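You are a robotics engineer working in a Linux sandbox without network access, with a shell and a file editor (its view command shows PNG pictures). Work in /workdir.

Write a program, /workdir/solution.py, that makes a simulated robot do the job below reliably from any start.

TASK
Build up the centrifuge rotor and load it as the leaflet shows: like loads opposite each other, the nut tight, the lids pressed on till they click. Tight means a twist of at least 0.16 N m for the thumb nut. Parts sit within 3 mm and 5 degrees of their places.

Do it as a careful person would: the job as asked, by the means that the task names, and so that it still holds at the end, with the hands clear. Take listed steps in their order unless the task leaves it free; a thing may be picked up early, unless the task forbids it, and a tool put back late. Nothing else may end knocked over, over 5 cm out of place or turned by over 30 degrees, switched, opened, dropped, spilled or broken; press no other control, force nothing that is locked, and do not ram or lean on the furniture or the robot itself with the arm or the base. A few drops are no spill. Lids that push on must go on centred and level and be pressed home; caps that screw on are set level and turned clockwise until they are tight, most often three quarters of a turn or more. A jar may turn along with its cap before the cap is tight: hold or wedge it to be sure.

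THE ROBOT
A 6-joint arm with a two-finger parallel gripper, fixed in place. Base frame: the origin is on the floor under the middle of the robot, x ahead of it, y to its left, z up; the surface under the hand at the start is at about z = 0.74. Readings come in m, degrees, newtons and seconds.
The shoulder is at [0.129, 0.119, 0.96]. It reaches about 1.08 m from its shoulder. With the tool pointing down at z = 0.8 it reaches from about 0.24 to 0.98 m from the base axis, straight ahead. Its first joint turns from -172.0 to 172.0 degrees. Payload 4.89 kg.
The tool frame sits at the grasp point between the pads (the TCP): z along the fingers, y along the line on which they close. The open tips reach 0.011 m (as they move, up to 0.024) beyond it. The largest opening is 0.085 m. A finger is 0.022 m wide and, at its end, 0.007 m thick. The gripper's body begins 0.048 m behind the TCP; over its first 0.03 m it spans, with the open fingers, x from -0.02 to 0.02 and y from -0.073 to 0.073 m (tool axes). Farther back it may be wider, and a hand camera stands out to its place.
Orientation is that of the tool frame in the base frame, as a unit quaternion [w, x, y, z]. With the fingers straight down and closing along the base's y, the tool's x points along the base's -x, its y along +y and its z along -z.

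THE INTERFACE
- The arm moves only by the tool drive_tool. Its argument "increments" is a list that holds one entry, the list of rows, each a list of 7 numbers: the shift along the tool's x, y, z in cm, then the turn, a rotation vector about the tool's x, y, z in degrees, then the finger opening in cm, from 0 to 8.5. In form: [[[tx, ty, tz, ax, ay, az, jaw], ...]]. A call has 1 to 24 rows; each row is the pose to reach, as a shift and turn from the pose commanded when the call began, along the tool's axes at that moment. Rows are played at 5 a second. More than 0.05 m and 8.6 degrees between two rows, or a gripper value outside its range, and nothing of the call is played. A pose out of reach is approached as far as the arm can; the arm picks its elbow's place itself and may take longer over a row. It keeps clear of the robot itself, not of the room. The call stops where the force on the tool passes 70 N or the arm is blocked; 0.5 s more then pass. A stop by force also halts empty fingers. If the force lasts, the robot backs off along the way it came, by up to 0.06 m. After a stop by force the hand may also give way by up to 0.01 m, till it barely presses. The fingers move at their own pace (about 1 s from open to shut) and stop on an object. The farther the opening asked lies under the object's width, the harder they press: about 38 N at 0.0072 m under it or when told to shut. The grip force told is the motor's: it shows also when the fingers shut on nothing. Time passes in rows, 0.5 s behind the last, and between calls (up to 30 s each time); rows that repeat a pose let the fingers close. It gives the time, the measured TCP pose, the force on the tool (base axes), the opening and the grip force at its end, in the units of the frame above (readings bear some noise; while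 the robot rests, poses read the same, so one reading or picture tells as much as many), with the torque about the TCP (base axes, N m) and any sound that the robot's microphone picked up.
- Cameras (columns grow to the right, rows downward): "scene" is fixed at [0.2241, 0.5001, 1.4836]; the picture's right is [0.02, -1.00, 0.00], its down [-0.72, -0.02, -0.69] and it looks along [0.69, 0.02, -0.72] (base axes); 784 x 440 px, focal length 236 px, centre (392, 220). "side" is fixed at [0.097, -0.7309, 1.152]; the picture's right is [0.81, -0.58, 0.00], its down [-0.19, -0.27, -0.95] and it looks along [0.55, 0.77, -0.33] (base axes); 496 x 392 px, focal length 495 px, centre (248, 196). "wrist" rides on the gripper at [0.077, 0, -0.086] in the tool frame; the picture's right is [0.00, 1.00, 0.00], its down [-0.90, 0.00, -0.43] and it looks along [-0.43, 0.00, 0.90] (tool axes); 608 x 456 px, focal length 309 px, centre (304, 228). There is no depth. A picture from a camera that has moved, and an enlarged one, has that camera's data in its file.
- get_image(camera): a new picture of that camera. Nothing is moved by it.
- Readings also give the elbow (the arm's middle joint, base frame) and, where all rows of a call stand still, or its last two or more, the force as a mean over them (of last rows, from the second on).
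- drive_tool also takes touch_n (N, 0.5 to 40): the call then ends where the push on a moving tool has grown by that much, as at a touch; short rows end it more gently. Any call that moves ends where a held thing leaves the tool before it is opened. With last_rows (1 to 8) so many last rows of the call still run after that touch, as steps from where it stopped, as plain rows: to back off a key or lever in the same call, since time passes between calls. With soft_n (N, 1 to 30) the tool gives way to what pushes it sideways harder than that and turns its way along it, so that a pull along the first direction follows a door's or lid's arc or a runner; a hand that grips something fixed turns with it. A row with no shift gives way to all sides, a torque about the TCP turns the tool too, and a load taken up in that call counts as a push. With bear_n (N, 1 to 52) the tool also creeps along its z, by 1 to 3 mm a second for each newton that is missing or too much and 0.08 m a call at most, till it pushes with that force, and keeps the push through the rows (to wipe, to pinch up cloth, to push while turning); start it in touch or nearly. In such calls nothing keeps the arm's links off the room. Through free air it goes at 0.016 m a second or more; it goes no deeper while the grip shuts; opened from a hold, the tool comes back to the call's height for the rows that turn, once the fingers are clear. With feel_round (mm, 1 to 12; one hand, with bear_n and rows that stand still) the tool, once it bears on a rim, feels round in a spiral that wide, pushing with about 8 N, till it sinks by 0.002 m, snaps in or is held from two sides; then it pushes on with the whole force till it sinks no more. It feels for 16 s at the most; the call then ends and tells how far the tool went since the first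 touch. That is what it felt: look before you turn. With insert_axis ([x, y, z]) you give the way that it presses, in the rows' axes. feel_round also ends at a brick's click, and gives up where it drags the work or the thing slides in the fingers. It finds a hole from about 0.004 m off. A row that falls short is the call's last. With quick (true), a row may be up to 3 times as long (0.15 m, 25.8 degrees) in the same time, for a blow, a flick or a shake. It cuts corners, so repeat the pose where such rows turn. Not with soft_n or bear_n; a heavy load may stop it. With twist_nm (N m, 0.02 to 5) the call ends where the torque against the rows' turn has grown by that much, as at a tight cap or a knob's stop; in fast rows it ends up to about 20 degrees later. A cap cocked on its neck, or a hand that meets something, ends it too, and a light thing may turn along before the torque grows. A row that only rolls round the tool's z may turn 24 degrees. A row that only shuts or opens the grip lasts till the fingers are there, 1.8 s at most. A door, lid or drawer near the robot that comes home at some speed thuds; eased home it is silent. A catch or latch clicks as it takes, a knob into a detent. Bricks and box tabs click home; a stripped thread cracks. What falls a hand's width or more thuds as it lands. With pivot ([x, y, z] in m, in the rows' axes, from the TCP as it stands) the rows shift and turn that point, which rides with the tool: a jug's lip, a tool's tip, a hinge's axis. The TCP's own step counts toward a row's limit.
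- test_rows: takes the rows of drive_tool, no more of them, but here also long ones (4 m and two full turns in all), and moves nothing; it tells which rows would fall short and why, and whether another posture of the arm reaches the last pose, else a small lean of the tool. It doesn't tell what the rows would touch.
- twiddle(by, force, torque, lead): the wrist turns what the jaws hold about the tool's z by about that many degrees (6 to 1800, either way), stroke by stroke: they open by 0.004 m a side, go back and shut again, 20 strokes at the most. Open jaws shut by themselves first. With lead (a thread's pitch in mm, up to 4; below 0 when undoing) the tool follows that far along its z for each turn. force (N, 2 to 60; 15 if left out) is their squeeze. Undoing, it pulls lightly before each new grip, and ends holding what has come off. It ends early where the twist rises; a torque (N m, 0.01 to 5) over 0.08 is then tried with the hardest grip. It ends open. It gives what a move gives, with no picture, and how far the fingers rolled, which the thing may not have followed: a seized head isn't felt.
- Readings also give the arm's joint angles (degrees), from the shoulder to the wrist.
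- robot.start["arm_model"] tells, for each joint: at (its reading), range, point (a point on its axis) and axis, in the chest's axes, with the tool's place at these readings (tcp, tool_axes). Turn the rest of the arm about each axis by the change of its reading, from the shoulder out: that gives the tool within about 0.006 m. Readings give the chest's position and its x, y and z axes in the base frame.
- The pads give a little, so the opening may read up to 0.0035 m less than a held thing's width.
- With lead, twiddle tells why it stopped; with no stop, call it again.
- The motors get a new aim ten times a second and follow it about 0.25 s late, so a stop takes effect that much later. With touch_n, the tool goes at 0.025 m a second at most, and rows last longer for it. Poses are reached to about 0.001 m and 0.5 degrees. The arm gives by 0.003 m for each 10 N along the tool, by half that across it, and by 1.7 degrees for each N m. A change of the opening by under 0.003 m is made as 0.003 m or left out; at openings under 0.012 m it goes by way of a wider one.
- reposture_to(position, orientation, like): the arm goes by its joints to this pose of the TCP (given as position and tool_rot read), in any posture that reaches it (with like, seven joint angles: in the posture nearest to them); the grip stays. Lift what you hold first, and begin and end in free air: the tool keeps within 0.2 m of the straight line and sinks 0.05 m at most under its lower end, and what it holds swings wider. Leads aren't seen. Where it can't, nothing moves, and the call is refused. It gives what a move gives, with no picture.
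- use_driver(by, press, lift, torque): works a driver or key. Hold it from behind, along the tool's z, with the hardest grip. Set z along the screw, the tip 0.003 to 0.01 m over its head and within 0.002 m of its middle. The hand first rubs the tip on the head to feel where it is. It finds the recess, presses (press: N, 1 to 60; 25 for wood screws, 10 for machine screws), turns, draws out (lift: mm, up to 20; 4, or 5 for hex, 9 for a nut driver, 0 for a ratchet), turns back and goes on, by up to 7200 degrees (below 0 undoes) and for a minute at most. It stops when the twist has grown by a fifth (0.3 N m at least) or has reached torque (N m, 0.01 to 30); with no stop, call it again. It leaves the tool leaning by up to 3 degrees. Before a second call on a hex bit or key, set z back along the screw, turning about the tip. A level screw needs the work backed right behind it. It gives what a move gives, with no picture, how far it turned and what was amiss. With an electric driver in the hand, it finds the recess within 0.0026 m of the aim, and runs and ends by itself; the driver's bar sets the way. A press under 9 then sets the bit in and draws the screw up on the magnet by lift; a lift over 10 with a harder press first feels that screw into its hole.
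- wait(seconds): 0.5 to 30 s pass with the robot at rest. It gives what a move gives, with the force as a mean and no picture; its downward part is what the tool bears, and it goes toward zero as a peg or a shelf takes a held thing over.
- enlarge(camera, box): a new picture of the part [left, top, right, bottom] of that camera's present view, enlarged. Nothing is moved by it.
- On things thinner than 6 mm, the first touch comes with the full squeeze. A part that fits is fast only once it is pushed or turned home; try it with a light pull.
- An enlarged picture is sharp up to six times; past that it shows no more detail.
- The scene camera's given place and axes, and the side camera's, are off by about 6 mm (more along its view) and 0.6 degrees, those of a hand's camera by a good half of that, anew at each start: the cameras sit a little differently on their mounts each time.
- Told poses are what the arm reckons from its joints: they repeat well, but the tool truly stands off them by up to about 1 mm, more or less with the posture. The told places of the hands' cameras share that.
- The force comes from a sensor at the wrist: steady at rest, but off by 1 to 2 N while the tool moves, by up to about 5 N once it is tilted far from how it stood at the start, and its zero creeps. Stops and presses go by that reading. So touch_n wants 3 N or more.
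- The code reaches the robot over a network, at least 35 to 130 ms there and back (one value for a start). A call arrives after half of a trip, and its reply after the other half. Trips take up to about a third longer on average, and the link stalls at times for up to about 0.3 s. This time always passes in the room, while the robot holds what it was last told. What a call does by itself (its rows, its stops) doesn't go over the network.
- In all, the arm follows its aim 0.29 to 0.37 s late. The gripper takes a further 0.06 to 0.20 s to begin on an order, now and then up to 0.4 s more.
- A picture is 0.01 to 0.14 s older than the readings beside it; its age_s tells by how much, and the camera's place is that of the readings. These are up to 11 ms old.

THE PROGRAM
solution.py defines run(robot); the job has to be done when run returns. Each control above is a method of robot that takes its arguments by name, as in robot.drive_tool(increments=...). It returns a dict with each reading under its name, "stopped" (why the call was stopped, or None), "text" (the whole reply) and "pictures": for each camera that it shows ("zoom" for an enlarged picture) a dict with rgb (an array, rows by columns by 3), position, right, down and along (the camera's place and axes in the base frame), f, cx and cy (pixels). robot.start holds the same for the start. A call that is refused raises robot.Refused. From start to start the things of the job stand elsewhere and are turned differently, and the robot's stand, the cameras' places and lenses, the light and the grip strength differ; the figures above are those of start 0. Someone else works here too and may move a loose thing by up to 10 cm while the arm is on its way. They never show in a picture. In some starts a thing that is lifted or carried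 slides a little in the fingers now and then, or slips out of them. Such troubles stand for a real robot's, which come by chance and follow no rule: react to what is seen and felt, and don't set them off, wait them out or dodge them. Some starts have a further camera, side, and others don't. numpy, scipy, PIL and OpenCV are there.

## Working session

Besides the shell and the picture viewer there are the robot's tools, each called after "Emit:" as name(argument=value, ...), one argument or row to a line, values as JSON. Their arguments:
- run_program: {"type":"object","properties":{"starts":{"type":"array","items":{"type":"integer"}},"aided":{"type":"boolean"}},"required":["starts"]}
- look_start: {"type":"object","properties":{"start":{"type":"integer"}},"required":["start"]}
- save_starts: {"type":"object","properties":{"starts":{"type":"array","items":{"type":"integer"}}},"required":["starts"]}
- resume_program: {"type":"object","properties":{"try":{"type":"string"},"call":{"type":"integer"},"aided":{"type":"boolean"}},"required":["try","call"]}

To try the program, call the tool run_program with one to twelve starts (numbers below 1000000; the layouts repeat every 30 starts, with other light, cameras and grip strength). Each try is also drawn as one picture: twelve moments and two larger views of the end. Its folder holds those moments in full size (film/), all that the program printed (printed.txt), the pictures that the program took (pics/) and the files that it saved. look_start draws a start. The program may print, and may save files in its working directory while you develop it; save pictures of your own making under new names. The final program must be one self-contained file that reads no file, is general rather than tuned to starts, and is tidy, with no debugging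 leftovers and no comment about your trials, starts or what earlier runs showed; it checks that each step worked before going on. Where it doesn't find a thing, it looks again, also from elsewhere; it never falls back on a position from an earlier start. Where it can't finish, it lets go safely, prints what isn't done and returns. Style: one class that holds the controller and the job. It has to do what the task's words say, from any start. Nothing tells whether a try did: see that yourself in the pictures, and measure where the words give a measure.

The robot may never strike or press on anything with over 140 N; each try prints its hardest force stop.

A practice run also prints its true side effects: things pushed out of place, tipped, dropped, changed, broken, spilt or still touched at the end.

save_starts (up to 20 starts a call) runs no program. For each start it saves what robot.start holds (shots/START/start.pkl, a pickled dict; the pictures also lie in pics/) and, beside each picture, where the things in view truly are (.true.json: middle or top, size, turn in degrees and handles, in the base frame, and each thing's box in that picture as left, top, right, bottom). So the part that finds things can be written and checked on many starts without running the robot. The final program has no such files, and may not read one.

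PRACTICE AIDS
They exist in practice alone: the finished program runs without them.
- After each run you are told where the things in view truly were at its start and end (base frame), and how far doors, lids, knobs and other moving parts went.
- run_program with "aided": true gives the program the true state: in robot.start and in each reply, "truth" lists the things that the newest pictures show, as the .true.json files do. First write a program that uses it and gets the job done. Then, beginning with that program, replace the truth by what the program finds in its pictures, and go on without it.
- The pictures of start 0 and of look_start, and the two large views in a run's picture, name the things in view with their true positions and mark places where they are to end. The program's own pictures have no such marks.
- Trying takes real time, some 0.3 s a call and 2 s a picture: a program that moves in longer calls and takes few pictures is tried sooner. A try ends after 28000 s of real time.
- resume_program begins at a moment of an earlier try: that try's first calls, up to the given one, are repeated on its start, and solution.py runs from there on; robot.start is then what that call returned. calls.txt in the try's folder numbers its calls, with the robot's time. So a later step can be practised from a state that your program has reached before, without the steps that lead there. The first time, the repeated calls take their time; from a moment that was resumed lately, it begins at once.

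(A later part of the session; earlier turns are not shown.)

```bash
cd /workdir; cat dev/p6_job.py
```

```text
# ---------------------------------------------------------------- the job

CRUISE = TABLE + 0.145                     # nothing of the hand or its load travels lower
SIGHT = turn('y', -11)[:3, 2]              # the middle of what the fingers leave free in the picture
ROOM_LOW, ROOM_CELL, ROOM_SIZE = np.array([-0.2, -1.1, TABLE]), 0.01, (160, 220, 60)
REACHABLE = (-0.1, -0.95), (1.3, 1.05)


class RotorJob:
    """Builds up and loads the rotor. A step that goes wrong raises RuntimeError and is tried anew."""

    def __init__(self, robot):
        self.robot = robot
        self.arm = measure_arm(robot.start)
        self.seats, self.things, self.held, self.sounds = empty_seats(), [], None, ''
        self.note(robot.start)
        self.aim, self.jaw = self.tool, WIDEST
        self.first = robot.start['pictures']['wrist']
        self.mount = self.told_mount = inverse(self.tool) @ camera_pose(self.first)
        self.cast = np.ones(3)
        self.room, self.clutter = np.ones(ROOM_SIZE), None
        self.ground = None                 # the outline of the table's part on which things were found
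        self.mishap = None                 # a place at which things may no longer be as known
        self.searched = None               # the last such place
        self.spurned = []                  # holds that failed
        self.blocked = []                  # tool poses at which the arm got stuck
        self.refuted = []                  # things that were not as thought
        self.shoved = np.zeros(3)          # the last way in which a part was slid
        self.sweeps = self.setbacks = 0

    # ------------------------------------------------------------ moving

    def note(self, reply):
        w, x, y, z = reply['tool_rot']
        self.tool = shift(*reply['position'])
        self.tool[:3, :3] = Rotation.from_quat([x, y, z, w]).as_matrix()
        self.width = reply['grip_width']
        self.sounds += str(reply.get('heard', ''))
        if self.held:
            self.held.pose = self.tool @ self.held.grip
        return reply

    def rows(self, poses):
        rows, last = [], np.zeros(3)
        for pose in poses:
            six = as_six(inverse(self.aim) @ pose)
            last = min(six[3:], six[3:] - 2 * np.pi * unit(six[3:]), key=lambda way: np.linalg.norm(way - last))
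            rows.append(np.r_[100 * six[:3], np.degrees(last), 100 * self.jaw].tolist())
        return [rows]

    def drive(self, poses, **stops):
        """Plays the poses; tells whether one of the stops that were asked for ended the move."""
        for first in range(0, len(poses), 21):
            before, chunk = self.aim, poses[first:first + 21]
            reply = self.note(self.robot.drive_tool(increments=self.rows(chunk), **stops))
            astray = rows_between(self.tool, chunk[-1], 0.016) > 0.25
            self.aim = self.tool if reply['stopped'] or astray else chunk[-1]
            if self.held and (self.width < self.held.width - 4 * MM or 'left the tool' in str(reply['stopped'])):
                part, self.held = self.held, None
                self.lose(part, 'slipped out of the fingers')
            if reply['stopped'] and stops:
                return True
            if reply['stopped'] or any(key.startswith('out of reach') for key in reply):
                self.retrace([before] + chunk)
                raise RuntimeError('the arm did not get there')
        return False

    def retrace(self, way):
        """Goes back to the beginning of a way on which the arm got stuck."""
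        self.aim = self.tool
        self.blocked.append(self.tool)
        passed = way[:max(1, np.argmin([rows_between(pose, self.tool) for pose in way]))]
        self.note(self.robot.drive_tool(increments=self.rows(line(self.aim, passed[-1]) + passed[-2::-1])))
        self.aim = self.tool

    def close_in(self, goal, touch, step=0.004):
        """Moves the tool from where it truly stands to the goal, but stops at a touch."""
        goal = goal @ inverse(self.tool) @ self.aim
        step = max(step, rows_between(self.aim, goal, 1e-3) * 1e-3 / 20)
        return self.drive(line(self.aim, goal, step), touch_n=touch)

    def set_jaw(self, opening):
        self.jaw = min(opening, WIDEST)
        self.drive([self.aim] * 2)

    def back_off(self, opening):
        """Opens the fingers and draws them back along their length."""
        self.set_jaw(opening)
        away = self.aim @ shift(z=-0.055)
        self.drive(line(self.aim, away, 0.015) + [away])

    def outline(self):
        """Points on the hand and on what it holds, in the tool frame."""
        points = hand_points(round(self.width / MM))
        return np.vstack([points, skin(self.held.kind, self.held.grip)]) if self.held else points

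    def raised(self, tool, outline):
        return shift(z=max(0, CRUISE - carry(tool, outline)[:, 2].min())) @ tool

    def free_room(self, points):
        """How far the nearest of the points is from whatever stands about that is no part."""
        cells = ((points - ROOM_LOW) / ROOM_CELL).T
        return ndimage.map_coordinates(self.room, cells, order=1, mode='nearest').min()

    def slack(self, angles):
        """How far the joints are from the ends of their ranges."""
        return min((angles - self.arm.limits[:, 0]).min(), (self.arm.limits[:, 1] - angles).min())

    def headroom(self, tool, outline):
        """The room left around hand and forearm at this pose; None where the arm can't take it."""
        angles = joints_for(self.arm, tool)
        if angles is None or self.slack(angles) < 0:
            return None
        chain = posture(self.arm, angles)[1]
        links = np.vstack([np.linspace(a, b, n) for a, b, n in zip(chain, chain[1:], (9, 4, 3))])
        return min(self.free_room(carry(tool, outline)), self.free_room(links) - 0.06,
                   links[:, 2].min() - 0.06 - TABLE, gap(links, hulls(self.others()), 0.16) - 0.06)

    def route(self, start, goal):
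        """Poses from one raised pose to another that keep clear of tall things."""
        outline, best = self.outline()[::3], (-np.inf, None)
        for radius, rise in itertools.product((2.0, 0.6, 0.45), (0, 0.04, 0.1, 0.17)):
            stops = [start, goal]
            if (radius, rise) != (2.0, 0):
                outward = [(pose[:3, 3] - self.arm.foot) * [1, 1, 0] for pose in stops]
                stops[1:1] = [shift(*rise * UP - unit(out) * max(0, np.linalg.norm(out) - radius)) @ pose
                              for pose, out in zip(stops, outward)]
            if any(self.headroom(pose, outline) is None for pose in stops):
                continue
            way = [pose for a, b in zip(stops, stops[1:]) for pose in arc(self.arm, a, b) + [b]]
            room = min(min(self.headroom(pose, outline) or 0, carry(pose, outline)[:, 2].min() - CRUISE + 0.04)
                       for pose in way)
            if room > best[0] + 0.003:
                best = room, way
            if room > 0.03:
                break
        if best[0] < 0.003:
            raise RuntimeError('there is no free way for the arm')
        return best[1]

    def rise(self, more=0.0):
        """The poses that lift the hand straight up to where it may travel."""
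        return line(self.aim, shift(z=more) @ self.raised(self.aim, self.outline()))

    def travel(self, goal):
        """Goes up and over to the goal, which lies high enough."""
        way = self.rise()
        self.drive(way + way[-1:] * (len(way) > 1) + self.route(way[-1], goal))

    def playable(self, poses):
        """Whether the robot itself finds nothing against passing through these poses."""
        way, last = [], self.aim
        for pose in poses:
            steps = arc(self.arm, last, pose)
            way += steps[::-len(steps) // 3][::-1]
            last = pose
        try:
            return 'would fall short' not in self.robot.test_rows(increments=self.rows(way))
        except self.robot.Refused:
            return True

    # ------------------------------------------------------------ looking

    def picture(self, points=None):
        """A picture of the hand camera, enlarged around the points if some are given."""
        if points is None:
            shot = self.robot.get_image(camera='wrist')['pictures']['wrist']
        else:
            size = np.array(self.first['rgb'].shape[1::-1])
            lens = Record(pose=self.tool @ self.mount, f=self.first['f'], centre=size / 2)
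            pixels = np.clip(project(lens, points)[0], 0, size)
            half = size / 2 * np.clip((1.15 * np.ptp(pixels, axis=0) / size).max() + 0.05, 1 / 6, 1)
            middle = np.clip((pixels.min(0) + pixels.max(0)) / 2, half, size - half)
            box = np.r_[middle - half, middle + half].round().astype(int).tolist()
            shot = self.robot.enlarge(camera='wrist', box=box)['pictures']['zoom']
        tool = camera_pose(shot) @ inverse(self.told_mount)
        tool[:3, 3] = self.tool[:3, 3]
        self.tool = tool
        if self.held:
            self.held.pose = tool @ self.held.grip
        return Record(rgb=shot['rgb'], f=shot['f'], centre=np.array([shot['cx'], shot['cy']]), tool=tool,
                      pose=tool @ self.mount, hand=placed(hand_blocks(self.width)[:-3], tool), made={},
                      white=self.cast * max(np.percentile(shot['rgb'][::4, ::4].mean(2), 92), 30))

    def close_up(self, thing):
        return self.picture(skin(thing.kind, thing.pose))

    def facing(self, point, yaw, lean, distance):
        """The tool pose that puts a point in the middle of the free part of the picture."""
        tool = hand_at(0, 0, 0, heading(point - self.arm.foot) + yaw, lean)
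        tool[:3, 3] = point - tool[:3, :3] @ (self.mount[:3, 3] + distance * SIGHT)
        return tool

    def look_at(self, point, yaw, lean, distance):
        """Turns the camera to a point, as nearly as it can with this yaw from looking outward and this lean."""
        outline = self.outline()
        options = itertools.product((0, -30, 30, -60, 60, -90, 90, 135, -135), (5, -15, -35), (0, 0.06, 0.14))
        for turned, leaning, farther in sorted(options, key=lambda o: abs(o[0]) + 1.5 * abs(o[1] - lean) + 300 * o[2]):
            tool = self.raised(self.facing(point, yaw + turned, leaning, distance + farther), outline)
            if self.strain(tool, outline) < 4 + lean_of(tool) / 15 and self.playable([tool]):
                return self.travel(tool)
        raise RuntimeError('there is no place to look from')

    def sweep(self):
        """Pairs of pictures over all that the arm can reach: from above, then facing outward."""
        views, spots, other = [], [], self.sweeps % 2
        self.sweeps += 1
        for azimuths, yaw, lean, radius in [(np.linspace(-56, 70, 8 + other), -90, 11, 0.58 - 0.06 * other),
                                            (np.linspace(62, -48, 6 + other), 0, -14, 0.92 - 0.06 * other)]:
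            for azimuth in azimuths[::1 if self.tool[1, 3] < 0.08 else -1]:
                point = self.arm.foot * [1, 1, 0] + turn('z', azimuth)[:3, 0] * radius + TABLE * UP
                spots.append(self.facing(point, yaw, lean, 0.49 / np.cos(np.radians(11 - lean))))
        if self.ground is None:
            self.drive(line(self.aim, shift(z=max(0, TABLE + 0.38 - self.aim[2, 3])) @ self.aim))
        else:
            self.travel(spots[0])
        self.jaw = WIDEST
        for spot, side in itertools.product(spots, (-0.025, 0.025)):
            self.drive(arc(self.arm, self.aim, spot @ shift(y=side)) + [spot @ shift(y=side)])
            views.append(self.picture())
        pixels = np.vstack([view.rgb[::4, ::4].reshape(-1, 3) for view in views])
        white = np.median(pixels[pixels.min(1) >= 0.75 * np.percentile(pixels.min(1), 95)], axis=0)
        self.cast = white / white.mean()
        for view in views:
            view.white = self.cast * view.white.mean()
        return views

    def map_room(self, points):
        """Keeps the distance to whatever the points show, taken as solid down to the table."""
        cells = np.round((points - ROOM_LOW) / ROOM_CELL).astype(int)
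        cells, counts = np.unique(cells[((cells >= 0) & (cells < ROOM_SIZE)).all(1)], axis=0, return_counts=True)
        heights = np.zeros(ROOM_SIZE[:2], int)
        np.maximum.at(heights, tuple(cells[counts > 3, :2].T), cells[counts > 3, 2])
        labels = ndimage.label(ndimage.binary_dilation(heights, np.ones((3, 3))))[0]
        heights[np.bincount(labels.ravel(), heights.ravel() > 0)[labels] < 30] = 0
        solid = (np.arange(ROOM_SIZE[2]) <= heights[..., None]) & (heights[..., None] > 0)
        self.room = ndimage.distance_transform_edt(~solid) * ROOM_CELL if solid.any() else np.ones(ROOM_SIZE)

    def survey(self):
        """Finds the loose things and what else stands about; the first time, also the camera's true place."""
        first, views = self.ground is None, self.sweep()
        pairs = list(zip(views[::2], views[1::2]))
        views = [view for view in views if (view.rgb.min(2) > 0.6 * view.white.min()).mean() > 0.1]
        if first:
            points = np.vstack([raised_points(*pair) for pair in pairs])
            self.map_room(points[points[:, 2] > CRUISE])
            self.calibrate(views)
        self.clutter = np.vstack([raised_points(*pair) for pair in pairs])
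        self.revise(views, *REACHABLE, *[(as_laid_out, 0.4)] * first, (lying_flat, 0.28))
        if first:
            self.ground = cv2.convexHull(np.float32([thing.pose[:2, 3] for thing in self.things]))

    def calibrate(self, views):
        """Finds the hand camera's true place by looking at the coloured parts from all round."""
        self.things, patch = [], patch_of(views, *REACHABLE)
        for kind in (BLUE, YELLOW, BOTTLE, TUBE):
            for score, pose in guesses(patch, kind, as_laid_out(kind)[0]):
                if score > 0.4 - 0.02 * self.setbacks and self.missing(kind) and self.footing(kind, pose, 8 * MM) == 1:
                    self.add(kind, fit(kind, pose, views, []))
        marks, near = self.things, []
        if len(marks) < 3:
            raise RuntimeError('too few parts are in view')
        places = np.array([mark.pose[:3, 3] for mark in marks])
        crowd = np.exp(-dot(places - places[:, None], places - places[:, None]) / 0.12 ** 2).sum(1)
        for yaw in (-135, -45, 45, 135):
            self.look_at(places[crowd.argmax()] + 0.06 * UP, yaw, 5, 0.24)
            near.append(self.picture())
        for _ in range(2):
            self.mount, error = camera_mount(self.mount, views + near, marks)
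            for view in views + near:
                view.pose = view.tool @ self.mount
            for mark in marks:
                mark.pose = fit(mark.kind, mark.pose, views, self.hiders(mark))
        if error > 0.002:
            raise RuntimeError('the pictures do not agree with each other')
        self.things = []

    def search(self, point):
        """Looks around a point from all sides for whatever is missing, and then everywhere if need be."""
< truncated lines 282-535 >
...ll(np.hypot(x - u, y - v) > 0.1 for u, v in chosen):
                chosen.append((x, y))
        return chosen

    def handy(self, part, pose):
        """Whether the part, lying on its side in this pose, is easy to take at a slant that lets it be stood up."""
        return any(self.stance(part, [pose], hold, hold.openings[:1], 47).cost < 5
                   for hold in holds_for(part.kind.name) if 40 < lean_of(hold.tool) < 50)

    def plan_relay(self, parts):
        """A plan to set one of the parts down where it is easier to take: upright, or else on its side."""
        parts = sorted(parts, key=lambda part: np.linalg.norm(part.pose[:2, 3] - self.tool[:2, 3]))
        for way, part in itertools.product(('upright', 'handy', 'anyhow'), parts):
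            goals = [shift(x, y, TABLE) @ turn('z', yaw) @ part.kind.rests[way != 'upright']
                     for (x, y), yaw in itertools.product(self.free_spots(part), range(0, 360, 30))]
            if way != 'upright':
                goals = [goal @ turn('z', spin) for goal in goals if way == 'anyhow' or self.handy(part, goal)
                         for spin in (0, 180)]
            plan = goals and (way != 'upright' or part.kind is not TUBE) and self.plan([part], goals, 62, (14, 8))
            if plan:
                return plan
        return None

    # ------------------------------------------------------------ handling

    def take(self, plan):
        """Looks at the part from close by, grips it and lifts it."""
        part, hold = plan.part, plan.hold
        part.pose, self.jaw = plan.take.pose, plan.take.opening
        self.travel(self.raised(plan.take.tool @ shift(z=-0.055), hand_points(round(self.jaw / MM))))
        view = self.picture()
        for thing in self.others():
            if not thing.seated and np.linalg.norm(thing.pose[:3, 3] - part.pose[:3, 3]) < 0.14:
                if self.confirm(thing, [view], ON_TABLE) < 0.22 and not self.doubts(thing.kind, thing.pose):
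                    self.refuted.append(thing)
                    self.lose(thing, 'is not where it was')
        away = self.reach_for(plan) @ shift(z=-0.055)
        self.drive(line(self.aim, away, 0.025) + [away])
        if self.confirm(part, [self.close_up(part)], AS_LYING) < self.bar():
            self.refuted.append(part)
            self.lose(part, 'is not where it was')
        goal = self.reach_for(plan)
        self.close_in(goal @ shift(z=-0.045), 5)
        met = self.close_in(goal, 5) and rows_between(self.tool, goal, 1) > 0.003
        if not met:
            self.set_jaw((hold.width - 10) * MM)
        if met or abs(self.width - hold.width * MM) > 3 * MM:
            self.spurned.append(hold)
            self.back_off(plan.take.opening)
            self.lose(part, 'did not come between the fingers')
        part.hold, part.grip, part.width, self.held = hold, inverse(hold.tool), self.width, part
        part.origin = Record(pose=part.pose, tool=goal, opening=plan.take.opening)
        self.drive(line(self.aim, shift(z=0.04) @ self.aim, 0.015))

    def reach_for(self, plan):
        """The tool pose that takes the part as it is now known to lie, if the plan still holds."""
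        tool = plan.part.pose @ plan.hold.tool
        change = rows_between(tool, plan.take.tool, 0.01)
        if change > 2 or change > 0.3 and self.strain(tool, hand_points(round(self.jaw / MM)), plan.part) == np.inf:
            raise RuntimeError('the %s lies otherwise than thought' % plan.part.kind.name)
        return tool

    def let_go(self, opening):
        self.held = None
        self.back_off(opening)

    def set_down(self, stance):
        """Leaves the held part in a pose on the table or on what it was taken from."""
        part, goal = self.held, stance.pose
        self.travel(self.raised(goal @ inverse(part.grip), self.outline()))
        self.measure_grip()
        tool = goal @ inverse(part.grip)
        self.drive(line(self.aim, shift(z=0.05) @ tool, 0.03))
        self.close_in(shift(z=0.006) @ tool, 5)
        self.close_in(shift(z=-0.005) @ tool, 4, 0.0015)
        self.let_go(stance.opening)
        part.pose = shift(*part.pose[:2, 3] - goal[:2, 3]) @ goal
        if self.confirm(part, [self.close_up(part)], AS_LYING) < self.bar():
            self.lose(part, 'did not stay where it was left')

    def insert(self, plan, seat, offset):
        """Lowers the held part to the seat, and tells whether it got there; if not, lifts it clear again."""
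        part, base = self.held, self.base_of(seat)

        def goal(height):
            return shift(*offset + height * UP) @ self.place_of(seat) @ plan.spin @ inverse(part.grip)

        high = self.raised(goal(seat.entry + 0.02), self.outline())
        aside = shift(*-0.04 * unit(high[:3, 0] * [1, 1, 0])) @ high
        self.travel(aside if self.strain(aside, self.outline()) < plan.leave.cost + 3 else high)
        if self.confirm(base, [self.close_up(base)], AS_FITTED) < self.bar() and not self.doubts(base.kind, base.pose):
            self.refuted.append(base)
            self.mishap = base.pose[:3, 3]
            raise RuntimeError('the %s is not where it was' % base.kind.name)
        self.measure_grip()
        self.drive(line(self.aim, self.raised(goal(seat.entry + 0.02), self.outline())))
        self.close_in(goal(seat.entry + 0.008), 6, 0.005)
        self.drive([self.aim])
        self.measure_grip()
        self.sounds = ''
        self.close_in(goal(seat.entry + 0.003), 6)
        self.close_in(goal(0.004), 8)
        self.close_in(goal(-0.007 if part.kind is NUT else -0.004), 6, 0.0015)
        left = self.tool[2, 3] - goal(0)[2, 3]
        if left < 0.003 if part.kind is not LID else left < 0.004 and self.press_home():
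            return True
        self.drive(line(self.aim, shift(z=seat.entry + 0.014 - left) @ self.aim, 0.015))
        return False

    def press_home(self):
        """Presses on the held lid until it clicks."""
        for force in (26, 36):
            if 'snap' not in self.sounds and 'click' not in self.sounds:
                self.close_in(shift(z=-0.02) @ self.tool, force, 0.0015)
        return 'snap' in self.sounds or 'click' in self.sounds

    def load(self, plan, seat):
        """Takes a part to its seat, and sees that it stays there."""
        part, plan.spin = plan.part, inverse(self.place_of(seat)) @ plan.leave.pose
        self.take(plan)
        offsets = [np.zeros(3)] * 2 + [1.2 * MM * turn('z', a)[:3, 0] for a in (0, 120, 240)]
        if not any(self.insert(plan, seat, offset) for offset in offsets):
            self.spurned.append(plan.hold)
            raise RuntimeError('the %s does not go in' % part.kind.name)
        if part.kind is NUT and part.pose[2, 3] < self.place_of(seat)[2, 3] - 0.0045:
            self.set_down(part.origin)
            part.pose = end_for_end(NUT, part.pose)
            raise RuntimeError('the nut slides over the thread, so it is upside down')
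        self.let_go(plan.leave.opening)
        part.pose = self.place_of(seat) @ plan.spin
        if self.confirm(part, [self.close_up(part)], AS_FITTED) < 0.28 or not self.occupy(seat, part):
            self.lose(part, 'is not in its seat')

    def fetch(self, seat):
        """Fills the seat, or else moves a part so that the seat can be filled next."""
        parts = self.loose(seat.kind)
        goals = [self.place_of(seat) @ turn('z', a) for a in range(0, 360, seat.kind.period or 30)]
        strays = [part for part in parts if part.stray]
        hemming = [thing for thing in self.things if thing.kind.grips and not thing.seated and thing.kind is not
                   seat.kind and any(clearance(part.kind, part.pose, [thing]) < 0.045 for part in parts)]
        for group in filter(None, (strays, parts, hemming)):
            plan = group is not hemming and self.plan(group, goals, seat.lean, (8, 4))
            if plan:
                return self.load(plan, seat)
            plan = self.plan_relay(group)
            if plan:
                self.setbacks += 1
                self.take(plan)
                return self.set_down(plan.leave)
        self.setbacks += 1
        self.shove(parts[self.setbacks % len(parts)])

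    def shoves(self, part):
        """Ways to slide a part into the open with the shut fingers: pushed from behind, or else drawn by its top."""
        points, others, outline = skin(part.kind, part.pose), self.others(part), hand_points(4)
        middle, axis = middle_of(part.kind, part.pose), part.pose[:3, 2 if abs(part.pose[2, 2]) < 0.7 else 0]
        top = points[np.argsort(np.linalg.norm(points - middle, axis=1))[:len(points) // 2], 2].max()
        least = min(clearance(part.kind, part.pose, others), 0) - 2 * MM
        for angle, length in itertools.product(heading(axis) + np.arange(0, 360, 30), (0.04, 0.08, 0.12)):
            way = length * turn('z', angle)[:3, 0]
            rooms = [min(clearance(part.kind, shift(*t * way) @ part.pose, others), self.free_room(points + t * way))
                     for t in np.linspace(0.1, 1, 7)]
            if min(rooms) < least:
                continue
            inside = cv2.pointPolygonTest(self.ground, (middle + way)[:2].tolist(), True)
            rolling = 0 if part.kind.period else abs(np.cross(way, axis)[2])
            gain = (3 * min(rooms[-1], 0.06) + min(self.free_room(points + way), 0.08) + min(inside, 0.03)
                    - rolling - 0.1 * (way @ self.shoved < 0))
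            rear = middle + unit(way) * (((points - middle) @ unit(way)).min() - 0.018)
            contacts = [(True, *rear[:2], points[:, 2].min() + rise) for rise in (0.004, 0.0125)]
            for (pushed, *tip), yaw, lean in itertools.product(contacts + [(False, *middle[:2], top)],
                                                               range(4), (0, 25)):
                tool = hand_at(*tip, angle + 90 * yaw, lean) @ shift(z=-tip_reach(0.004))
                stops = [shift(*t * way) @ tool for t in (0.3, 0.6, 1)] + [self.raised(tool, outline)]
                cost = max(self.strain(tool, outline, None if pushed else part),
                           *[self.strain(stop, outline, part) for stop in stops])
                if cost < np.inf:
                    yield Record(cost=cost - gain * (100 if pushed else 40), tool=tool, way=way, pushed=pushed)

    def shove(self, part):
        """Slides a part that can't be gripped to where there is more room."""
        best = min(self.shoves(part), key=lambda option: option.cost, default=None)
        if best:
            self.jaw = 0.004
            self.travel(self.raised(best.tool, hand_points(4)))
            self.close_in(shift(z=0.01) @ best.tool, 5)
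            self.close_in(shift(z=0 if best.pushed else -0.012) @ best.tool, 4, 0.0015)
            self.drive(line(self.aim, shift(*best.way) @ self.aim, 0.006),
                       **{'touch_n': 10} if best.pushed else {'bear_n': 6})
            part.pose, self.shoved = shift(*best.way) @ part.pose, best.way
        else:
            self.refuted.append(part)
            self.setbacks += 2
        self.lose(part, 'could not be gripped where it lay')

    def tighten(self, seat):
        """Runs the nut down its stud until it is tight on the rotor."""
        nut, hub = seat.part, seat.on.part.pose[:3, 3] + ROTOR.height * UP
        tool = hand_at(*hub[:2], nut.pose[2, 3] + 0.005 + tip_reach(0.03), heading(hub - self.arm.foot))
        self.jaw = 0.042
        self.travel(self.raised(tool, self.outline()))
        self.drive(line(self.aim, shift(z=0.02) @ tool))
        self.close_in(tool, 5)
        for _ in range(4):
            reply = self.note(self.robot.twiddle(by=1800, force=15, torque=0.3, lead=1.5))
            self.aim, self.jaw = self.tool, self.width
            tight = 'rose to the torque' in str(reply['stopped'])
            if reply['stopped'] or self.tool[2, 3] - tip_reach(0.03) < hub[2] + 0.002:
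                break
        self.back_off(0.042)
        starts = [(0, shift(*hub + height * MM * UP)) for height in (0, 3, 6, 9)]
        prior = spread(0.5, 0.5, 3, 0.5, 0.5, 1)
        score, nut.pose = best_fit(NUT, starts, [self.close_up(nut)], self.hiders(nut), prior)
        if score < 0.3 and not tight:
            seat.part = None
            self.lose(nut, 'is not on its stud')
        if not tight or nut.pose[2, 3] > hub[2] + 0.003:
            self.setbacks += 3
            raise RuntimeError('the nut is not tight')
        seat.done = True

    # ------------------------------------------------------------ the whole job

    def advance(self, seat):
        """Takes the next step toward filling the seat."""
        if self.held:
            self.set_down(self.held.origin)
        elif self.ground is None:
            self.survey()
            if any(map(self.missing, KINDS)):
                self.survey()
        elif self.mishap is not None:
            self.searched = self.mishap
            self.search(self.mishap)
        elif seat.part:
            self.tighten(seat)
        elif self.loose(seat.kind) and self.base_of(seat) and (not self.missing(seat.kind) or self.setbacks > 6):
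            self.fetch(seat)
        else:
            self.setbacks += 3
            middle = self.ground.mean((0, 1)) if self.searched is None else self.searched[:2]
            self.search(middle + 0.14 * turn('z', 30 * self.setbacks)[:2, 0])

    def withdraw(self):
        """Leaves what is still held on whatever lies below, and takes the hand out of the way."""
            if self.held:
                self.set_down(self.held.origin)
            if self.held:
                self.close_in(shift(z=TABLE - self.tool[2, 3]) @ self.tool, 5)
                self.let_go(self.width + 0.012)
            self.drive(self.rise(0.06))

    def fill(self, seat):
        """Works at a seat until it is done or there have been too many setbacks; tells which."""
        self.spurned, self.blocked, self.refuted, self.shoved, self.setbacks = [], [], [], np.zeros(3), 0
        for _ in range(50):
            if seat.done or self.setbacks > 18:
                break
            try:
                self.advance(seat)
            except Exception as trouble:
                print('Setback: %s.' % trouble)
                self.setbacks += 1
        return seat.done

    def work(self):
        for seat in self.seats:
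            if not self.fill(seat):
                break
        self.withdraw()
        undone = collections.Counter(seat.kind.name for seat in self.seats if not seat.done)
        print('Not fitted: %s.' % ', '.join('%d x %s' % (count, name) for name, count in undone.items())
              if undone else 'The rotor is built up and loaded.')


def run(robot):
    RotorJob(robot).work()
```

```bash
cd /workdir; sed -n 279,540p dev/p6_job.py
```

```text
    def search(self, point):
        """Looks around a point from all sides for whatever is missing, and then everywhere if need be."""
        self.drive(self.rise())
        self.set_jaw(WIDEST)
        point, views = np.r_[point[:2], TABLE + 0.03], []
        yaws = np.array([-135, -45, 45, 135]) + 25 * (self.setbacks % 3 - 1)
        for yaw in yaws[::1 if wrap(heading(-self.tool[:, 0]) - heading(point - self.arm.foot)) < 0 else -1]:
            self.look_at(point, yaw, -15, 0.3)
            views.append(self.picture())
        self.revise(views, point[:2] - 0.24, point[:2] + 0.24, (lying_flat, 0.42), (tumbled, 0.3))
        self.mishap = None
        if any(map(self.missing, KINDS)):
            self.survey()

    # ------------------------------------------------------------ keeping track of things

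    def others(self, thing=None):
        """The things that stand about, but for this one."""
        return [other for other in self.things if other is not thing and other is not self.held]

    def hiders(self, thing):
        return solids(other for other in self.things if other is not thing)

    def loose(self, kind):
        return [thing for thing in self.things if thing.kind is kind and not thing.seated]

    def missing(self, kind):
        return kind.count - sum(thing.kind is kind for thing in self.things)

    def add(self, kind, pose):
        self.things.append(Record(kind=kind, pose=pose, seated=False, stray=self.ground is not None))

    def lose(self, thing, why):
        """Gives a thing up as missing, to be looked for next."""
        self.things = [other for other in self.things if other is not thing]
        self.mishap = middle_of(thing.kind, thing.pose)
        raise RuntimeError('the %s %s' % (thing.kind.name, why))

    def base_of(self, seat):
        return seat.on.part if seat.on else next(iter(self.loose(STAND)), None)

    def place_of(self, seat):
        return level(self.base_of(seat).pose) @ seat.pose

    def open_seats(self):
        return [seat for seat in self.seats if not seat.part and self.base_of(seat)]

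    def occupy(self, seat, part):
        """Counts the part as seated if it is at the seat."""
        error = inverse(self.place_of(seat)) @ part.pose
        twist = wrap(heading(error[:, 0]), part.kind.period) if part.kind.period else 0
        x, y, z = middle_of(part.kind, error) - [0, 0, part.kind.height / 2]
        if np.hypot(x, y) < 4.5 * MM and abs(z) < 3 * MM and error[2, 2] > np.cos(np.radians(5)) and abs(twist) < 5:
            seat.part, seat.done, part.seated = part, part.kind is not NUT, True
        return part.seated

    def candidates(self, patch, kind, rests):
        """The poses in which the patch may show a thing of this kind that rests in one of the given ways."""
        groups = [list(guesses(patch, kind, rest)) for rest in rests(kind)]
        if rests is tumbled:
            likely = sorted(itertools.chain(*groups), key=lambda guess: -guess[0])[:3000]
            likely = [(score * self.footing(kind, pose, 12 * MM), pose) for score, pose in likely]
            poses = [pose for score, pose in sorted(likely, key=lambda guess: -guess[0])[:300] if score > 0]
            for seat in [seat for seat in self.open_seats() if seat.kind is kind][:1]:
                poses += stuck_above(seat, self.place_of(seat))
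            prior, reaches = AS_TUMBLED, (8, 6, 5, 4, 3, 2, 1.5)
        else:
            groups = [(pose for _, pose in group if self.footing(kind, pose, 8 * MM) > 0.6) for group in groups]
            poses = [pose for group in groups for pose in itertools.islice(group, 2 * self.missing(kind) + 6)]
            prior, reaches = ON_TABLE, (5, 4, 3, 2, 1.5)
        hiders, found = self.hiders(None), []
        for pose in poses + [end_for_end(kind, pose) for pose in poses if abs(pose[2, 2]) < 0.5]:
            pose = fit(kind, pose, patch.views, hiders, prior, reaches=reaches)
            found.append(support(kind, pose, patch.views, hiders, True))
            found[-1].rating *= 0.5 ** self.doubts(kind, pose)
        return found

    def identify(self, patch, kinds, *rounds):
        """Adds the missing things of these kinds; a round has the ways they may rest and the support asked for."""
        found = []
        for rests, least in rounds:
            for kind in filter(self.missing, kinds):
                found += self.candidates(patch, kind, rests)
            for best in sorted(found, key=lambda entry: -entry.rating):
                if best.share > least and self.missing(best.kind):
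                    if best.share * self.footing(best.kind, best.pose, 3 * MM) > least:
                        self.add(best.kind, best.pose)

    def doubts(self, kind, pose):
        """How often a thing that was thought to be at this pose has not been found there."""
        return sum(thing.kind is kind and rows_between(thing.pose, pose, 0.005) < 1 for thing in self.refuted)

    def footing(self, kind, pose, margin):
        """How believable a pose is: less if it is unpropped, jammed into other things, or far from the rest."""
        height, middle = skin(kind, pose)[:, 2].min() - TABLE, middle_of(kind, pose)
        alike = clearance(kind, pose, [thing for thing in self.things if thing.kind.paint == kind.paint])
        if min(alike, height) < -margin or self.free_room(np.array([[*middle[:2], CRUISE]])) < 0.01:
            return 0.0
        apart = min(alike, clearance(kind, pose, [thing for thing in self.things if thing.kind.paint != kind.paint]))
        flat = height < 0.006 and any(abs(rest[2, :3]) @ abs(pose[2, :3]) > 0.995 for rest in kind.rests)
        far = 0 if self.ground is None else -cv2.pointPolygonTest(self.ground, middle[:2].tolist(), True)
        return np.interp(far, (0.2, 0.6), (1, 0)) * (1 if -margin < apart and (flat or apart < margin) else 0.6)

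    def revise(self, views, low, high, *rounds):
        """Brings what is known of the things between two corners in line with the views."""
        patch, rotor = patch_of(views, low, high), self.seats[0].part
        for thing in self.others():
            witness, prior = (rotor, AS_FITTED) if thing.kind is STAND and rotor else (thing, ON_TABLE)
            within = np.all(low < thing.pose[:2, 3]) and np.all(thing.pose[:2, 3] < high)
            if within and not thing.seated and self.confirm(witness, views, prior) < 0.3:
                self.things = self.others(thing)
                if thing.kind is STAND:
                    self.follow(thing, patch)
        for seat in self.open_seats():
            if self.missing(seat.kind):
                pose = fit(seat.kind, self.place_of(seat), views, self.hiders(None), AS_TUMBLED)
                if support(seat.kind, pose, views, self.hiders(None), True).share > 0.45:
                    self.add(seat.kind, pose)
        self.identify(patch, [STAND, RACK], rounds[0])
        self.identify(patch, KINDS, *rounds)
        for seat in self.open_seats():
            any(self.occupy(seat, part) for part in self.loose(seat.kind) if part.kind is not LID)
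        for pose, half in hulls(self.things):
            self.clutter = self.clutter[(np.abs(carry(inverse(pose), self.clutter)) > half + 0.022).any(1)]
        self.map_room(self.clutter)

    def follow(self, stand, patch):
        """Finds the stand anew, and takes along what has been built on it."""
        built = [stand] + [thing for thing in self.things if thing.seated]
        self.things = [thing for thing in self.things if not thing.seated]
        self.identify(patch, [STAND], (as_laid_out, 0.3))
        if not self.missing(STAND):
            found = self.things.pop().pose
            change = found @ turn('z', -90 * round(heading((inverse(stand.pose) @ found)[:, 0]) / 90))
            change = change @ inverse(stand.pose)
            for thing in built:
                thing.pose = change @ thing.pose
        self.things += built

    def confirm(self, thing, views, prior):
        """Refines a thing's pose, and tells how well the views bear it out (nan if they don't show its place)."""
        kind, pose, hiders = thing.kind, thing.pose, self.hiders(thing)
        views = [view for view in views if len(showing(view, kind, pose, view.hand + hiders))
                 > max(18, 0.1 * kind.edges[:, 12].sum())]
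        if not views:
            return np.nan
        starts = [(0, pose)] + [(0.03, end_for_end(kind, pose))] * (prior is AS_LYING and kind.period == 180)
        starts += [(0.08, shift(*aside * turn('z', a)[:3, 0]) @ pose)
                   for aside in (0.003, 0.008)[:1 if prior is AS_FITTED else 2] for a in range(0, 360, 60)]
        score, pose = best_fit(kind, starts, views, hiders, prior)
        if score > self.bar():
            thing.pose = pose
        return score

    def bar(self):
        """The support from which on a fit is believed; less is asked each time that it has led nowhere."""
        return max(0.28, 0.4 - 0.03 * len(self.refuted))

    def measure_grip(self):
        """Finds how the held part sits in the fingers, where it may have slid."""
        part = self.held
        view = self.close_up(part)
        frame = view.tool @ shift(z=tip_reach(self.width) - 0.008)
        falls = [unit(-tool[2, :3] * [1, 0, 1]) for tool in (view.tool, part.origin.tool)]
        prior = AS_HELD + sum(np.outer(*[np.r_[2 * MM * fall, 0, 0, 0]] * 2) for fall in falls)
        moves = [(0, np.eye(4))]
        moves += [(0.02, shift(*slide * MM * fall)) for slide in (4, 8, 12) for fall in falls]
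        moves += [(0.1, shift(x * MM, 0, z * MM) @ turn('y', swing)) for x, z, swing
                  in itertools.product(range(-12, 13, 4), (-4, 0, 4, 8), (0, -5, 5, -10, 10))]
        taken = inverse(frame) @ view.tool @ inverse(part.hold.tool)
        starts = [(handicap, frame @ move @ taken) for handicap, move in moves]
        score, pose = best_fit(part.kind, starts, [view], self.hiders(part), prior, frame)
        if score > 0.3:
            part.pose, part.grip = pose, inverse(view.tool) @ pose

    # ------------------------------------------------------------ planning

    def strain(self, tool, outline, part=None):
        """What speaks against a tool pose: lean, joints near their ends, little room. Infinite if it can't be."""
        room = self.headroom(tool, outline)
        if room is None or room < 0.006:
            return np.inf
        angles, points, others = joints_for(self.arm, tool), carry(tool, outline), self.others(part)
        loose = gap(points, hulls(thing for thing in others if thing.kind.grips and not thing.seated), 0.012)
        firm = gap(points, hulls(thing for thing in others if not thing.kind.grips or thing.seated), 0.005)
        firm, slack = min(firm, points[:, 2].min() - TABLE - MM), self.slack(angles)
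        if slack < 8 or not 20 < angles[4] < 143 or loose < 0.002 or firm < 0.3 * MM:
            return np.inf
        return (lean_of(tool) / 15 + 3 * abs(tool[2, 1]) + max(0, 25 - slack) / 8 + (angles[5] / 200) ** 2
                + max(0, 0.035 - room) / 0.006 + (0.012 - loose) / 0.003 + (1 - firm / 0.005) ** 2
                + 5 * sum(rows_between(tool, other, 0.02) < 2.5 for other in self.blocked))

    def stance(self, part, poses, hold, openings, lean):
        """The best of the poses for the part to be taken up or left in, with this hold."""
        best = Record(cost=np.inf)
        closed = hand_points(hold.width)
        loaded = np.vstack([closed, skin(part.kind, inverse(hold.tool))])
        for pose, (rank, opening) in itertools.product(poses, enumerate(openings)):
            tool = pose @ hold.tool
            if lean_of(tool) > lean or lean_of(tool) / 15 + 3 * abs(tool[2, 1]) + rank >= best.cost:
                continue
            opened, away = hand_points(opening), tool @ shift(z=-0.055)
            cost = 0
            for stop, outline in [(tool, np.vstack([closed, opened])), (self.raised(tool, loaded), loaded),
                                  (self.raised(away, opened), opened), (away, opened),
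                                  (tool @ shift(z=-0.025), opened), (shift(z=0.04) @ tool, closed)]:
                cost = max(cost, rank + self.strain(stop, outline, part))
                if cost >= best.cost:
                    break
            else:
                best = Record(cost=cost, pose=pose, tool=tool, opening=opening * MM, high=self.raised(tool, loaded))
        return best

    def plan(self, parts, goals, lean, openings):
        """The best hold in which one of the parts can be taken up and left in one of the goal poses."""
        def workable(plan):
            return self.playable([plan.take.high, plan.take.tool, plan.take.high, plan.leave.high, plan.leave.tool])

        kind, options = parts[0].kind, []
        spins = [turn('z', a) for a in range(0, 360, kind.period or 30)]
        for part, hold in itertools.product(parts, holds_for(kind.name)):
            poses = [part.pose @ spin for spin in spins]
            leans = [min(lean_of(pose @ hold.tool) for pose in side) for side in (poses, goals[:48])]
            cost = hold.cost + 1.5 * sum(hold is other for other in self.spurned)
            if leans[0] < 65 and leans[1] < lean:
                options.append((cost + sum(leans) / 15, cost, part, hold, poses))
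        plans, ends = [], {}
        for bound, cost, part, hold, poses in sorted(options, key=lambda option: option[0]):
            while plans and plans[0].cost < bound + 0.6:
                best = plans.pop(0)
                if workable(best):
                    return best
            if id(hold) not in ends:
                ends[id(hold)] = self.stance(part, goals, hold, [hold.width + extra for extra in openings], lean)
            if ends[id(hold)].cost < np.inf:
                take = self.stance(part, poses, hold, hold.openings, 65)
                if take.cost < np.inf:
                    plans.append(Record(cost=cost + take.cost + ends[id(hold)].cost,
                                        part=part, hold=hold, take=take, leave=ends[id(hold)]))
                    plans.sort(key=lambda entry: entry.cost)
        return next(filter(workable, plans), None)

    def free_spots(self, part):
        """A few places on the table with room all round, the handiest first."""
        spots, blocks = [], hulls(self.others(part))
        for x, y in itertools.product(np.arange(0.1, 1.0, 0.03), np.arange(-0.8, 0.8, 0.03)):
            radius = np.hypot(x - self.arm.foot[0], y)
            if 0.35 < radius < 0.75 and cv2.pointPolygonTest(self.ground, (x, y), True) > 0.02:
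                column = np.array([[x, y, TABLE + z] for z in (0.01, 0.06, 0.15)])
                room = min(gap(column, blocks, 0.2), self.free_room(column) - 0.04) - part.kind.radius
                if room > 0.025:
                    spots.append((np.hypot(*column[0, :2] - part.pose[:2, 3]) + abs(radius - 0.55)
                                  + 5 * max(0, 0.08 - room), x, y))
        chosen = []
        for _, x, y in sorted(spots):
            if len(chosen) < 3 and all(np.hypot(x - u, y - v) > 0.1 for u, v in chosen):
                chosen.append((x, y))
        return chosen

    def handy(self, part, pose):
        """Whether the part, lying on its side in this pose, is easy to take at a slant that lets it be stood up."""
```

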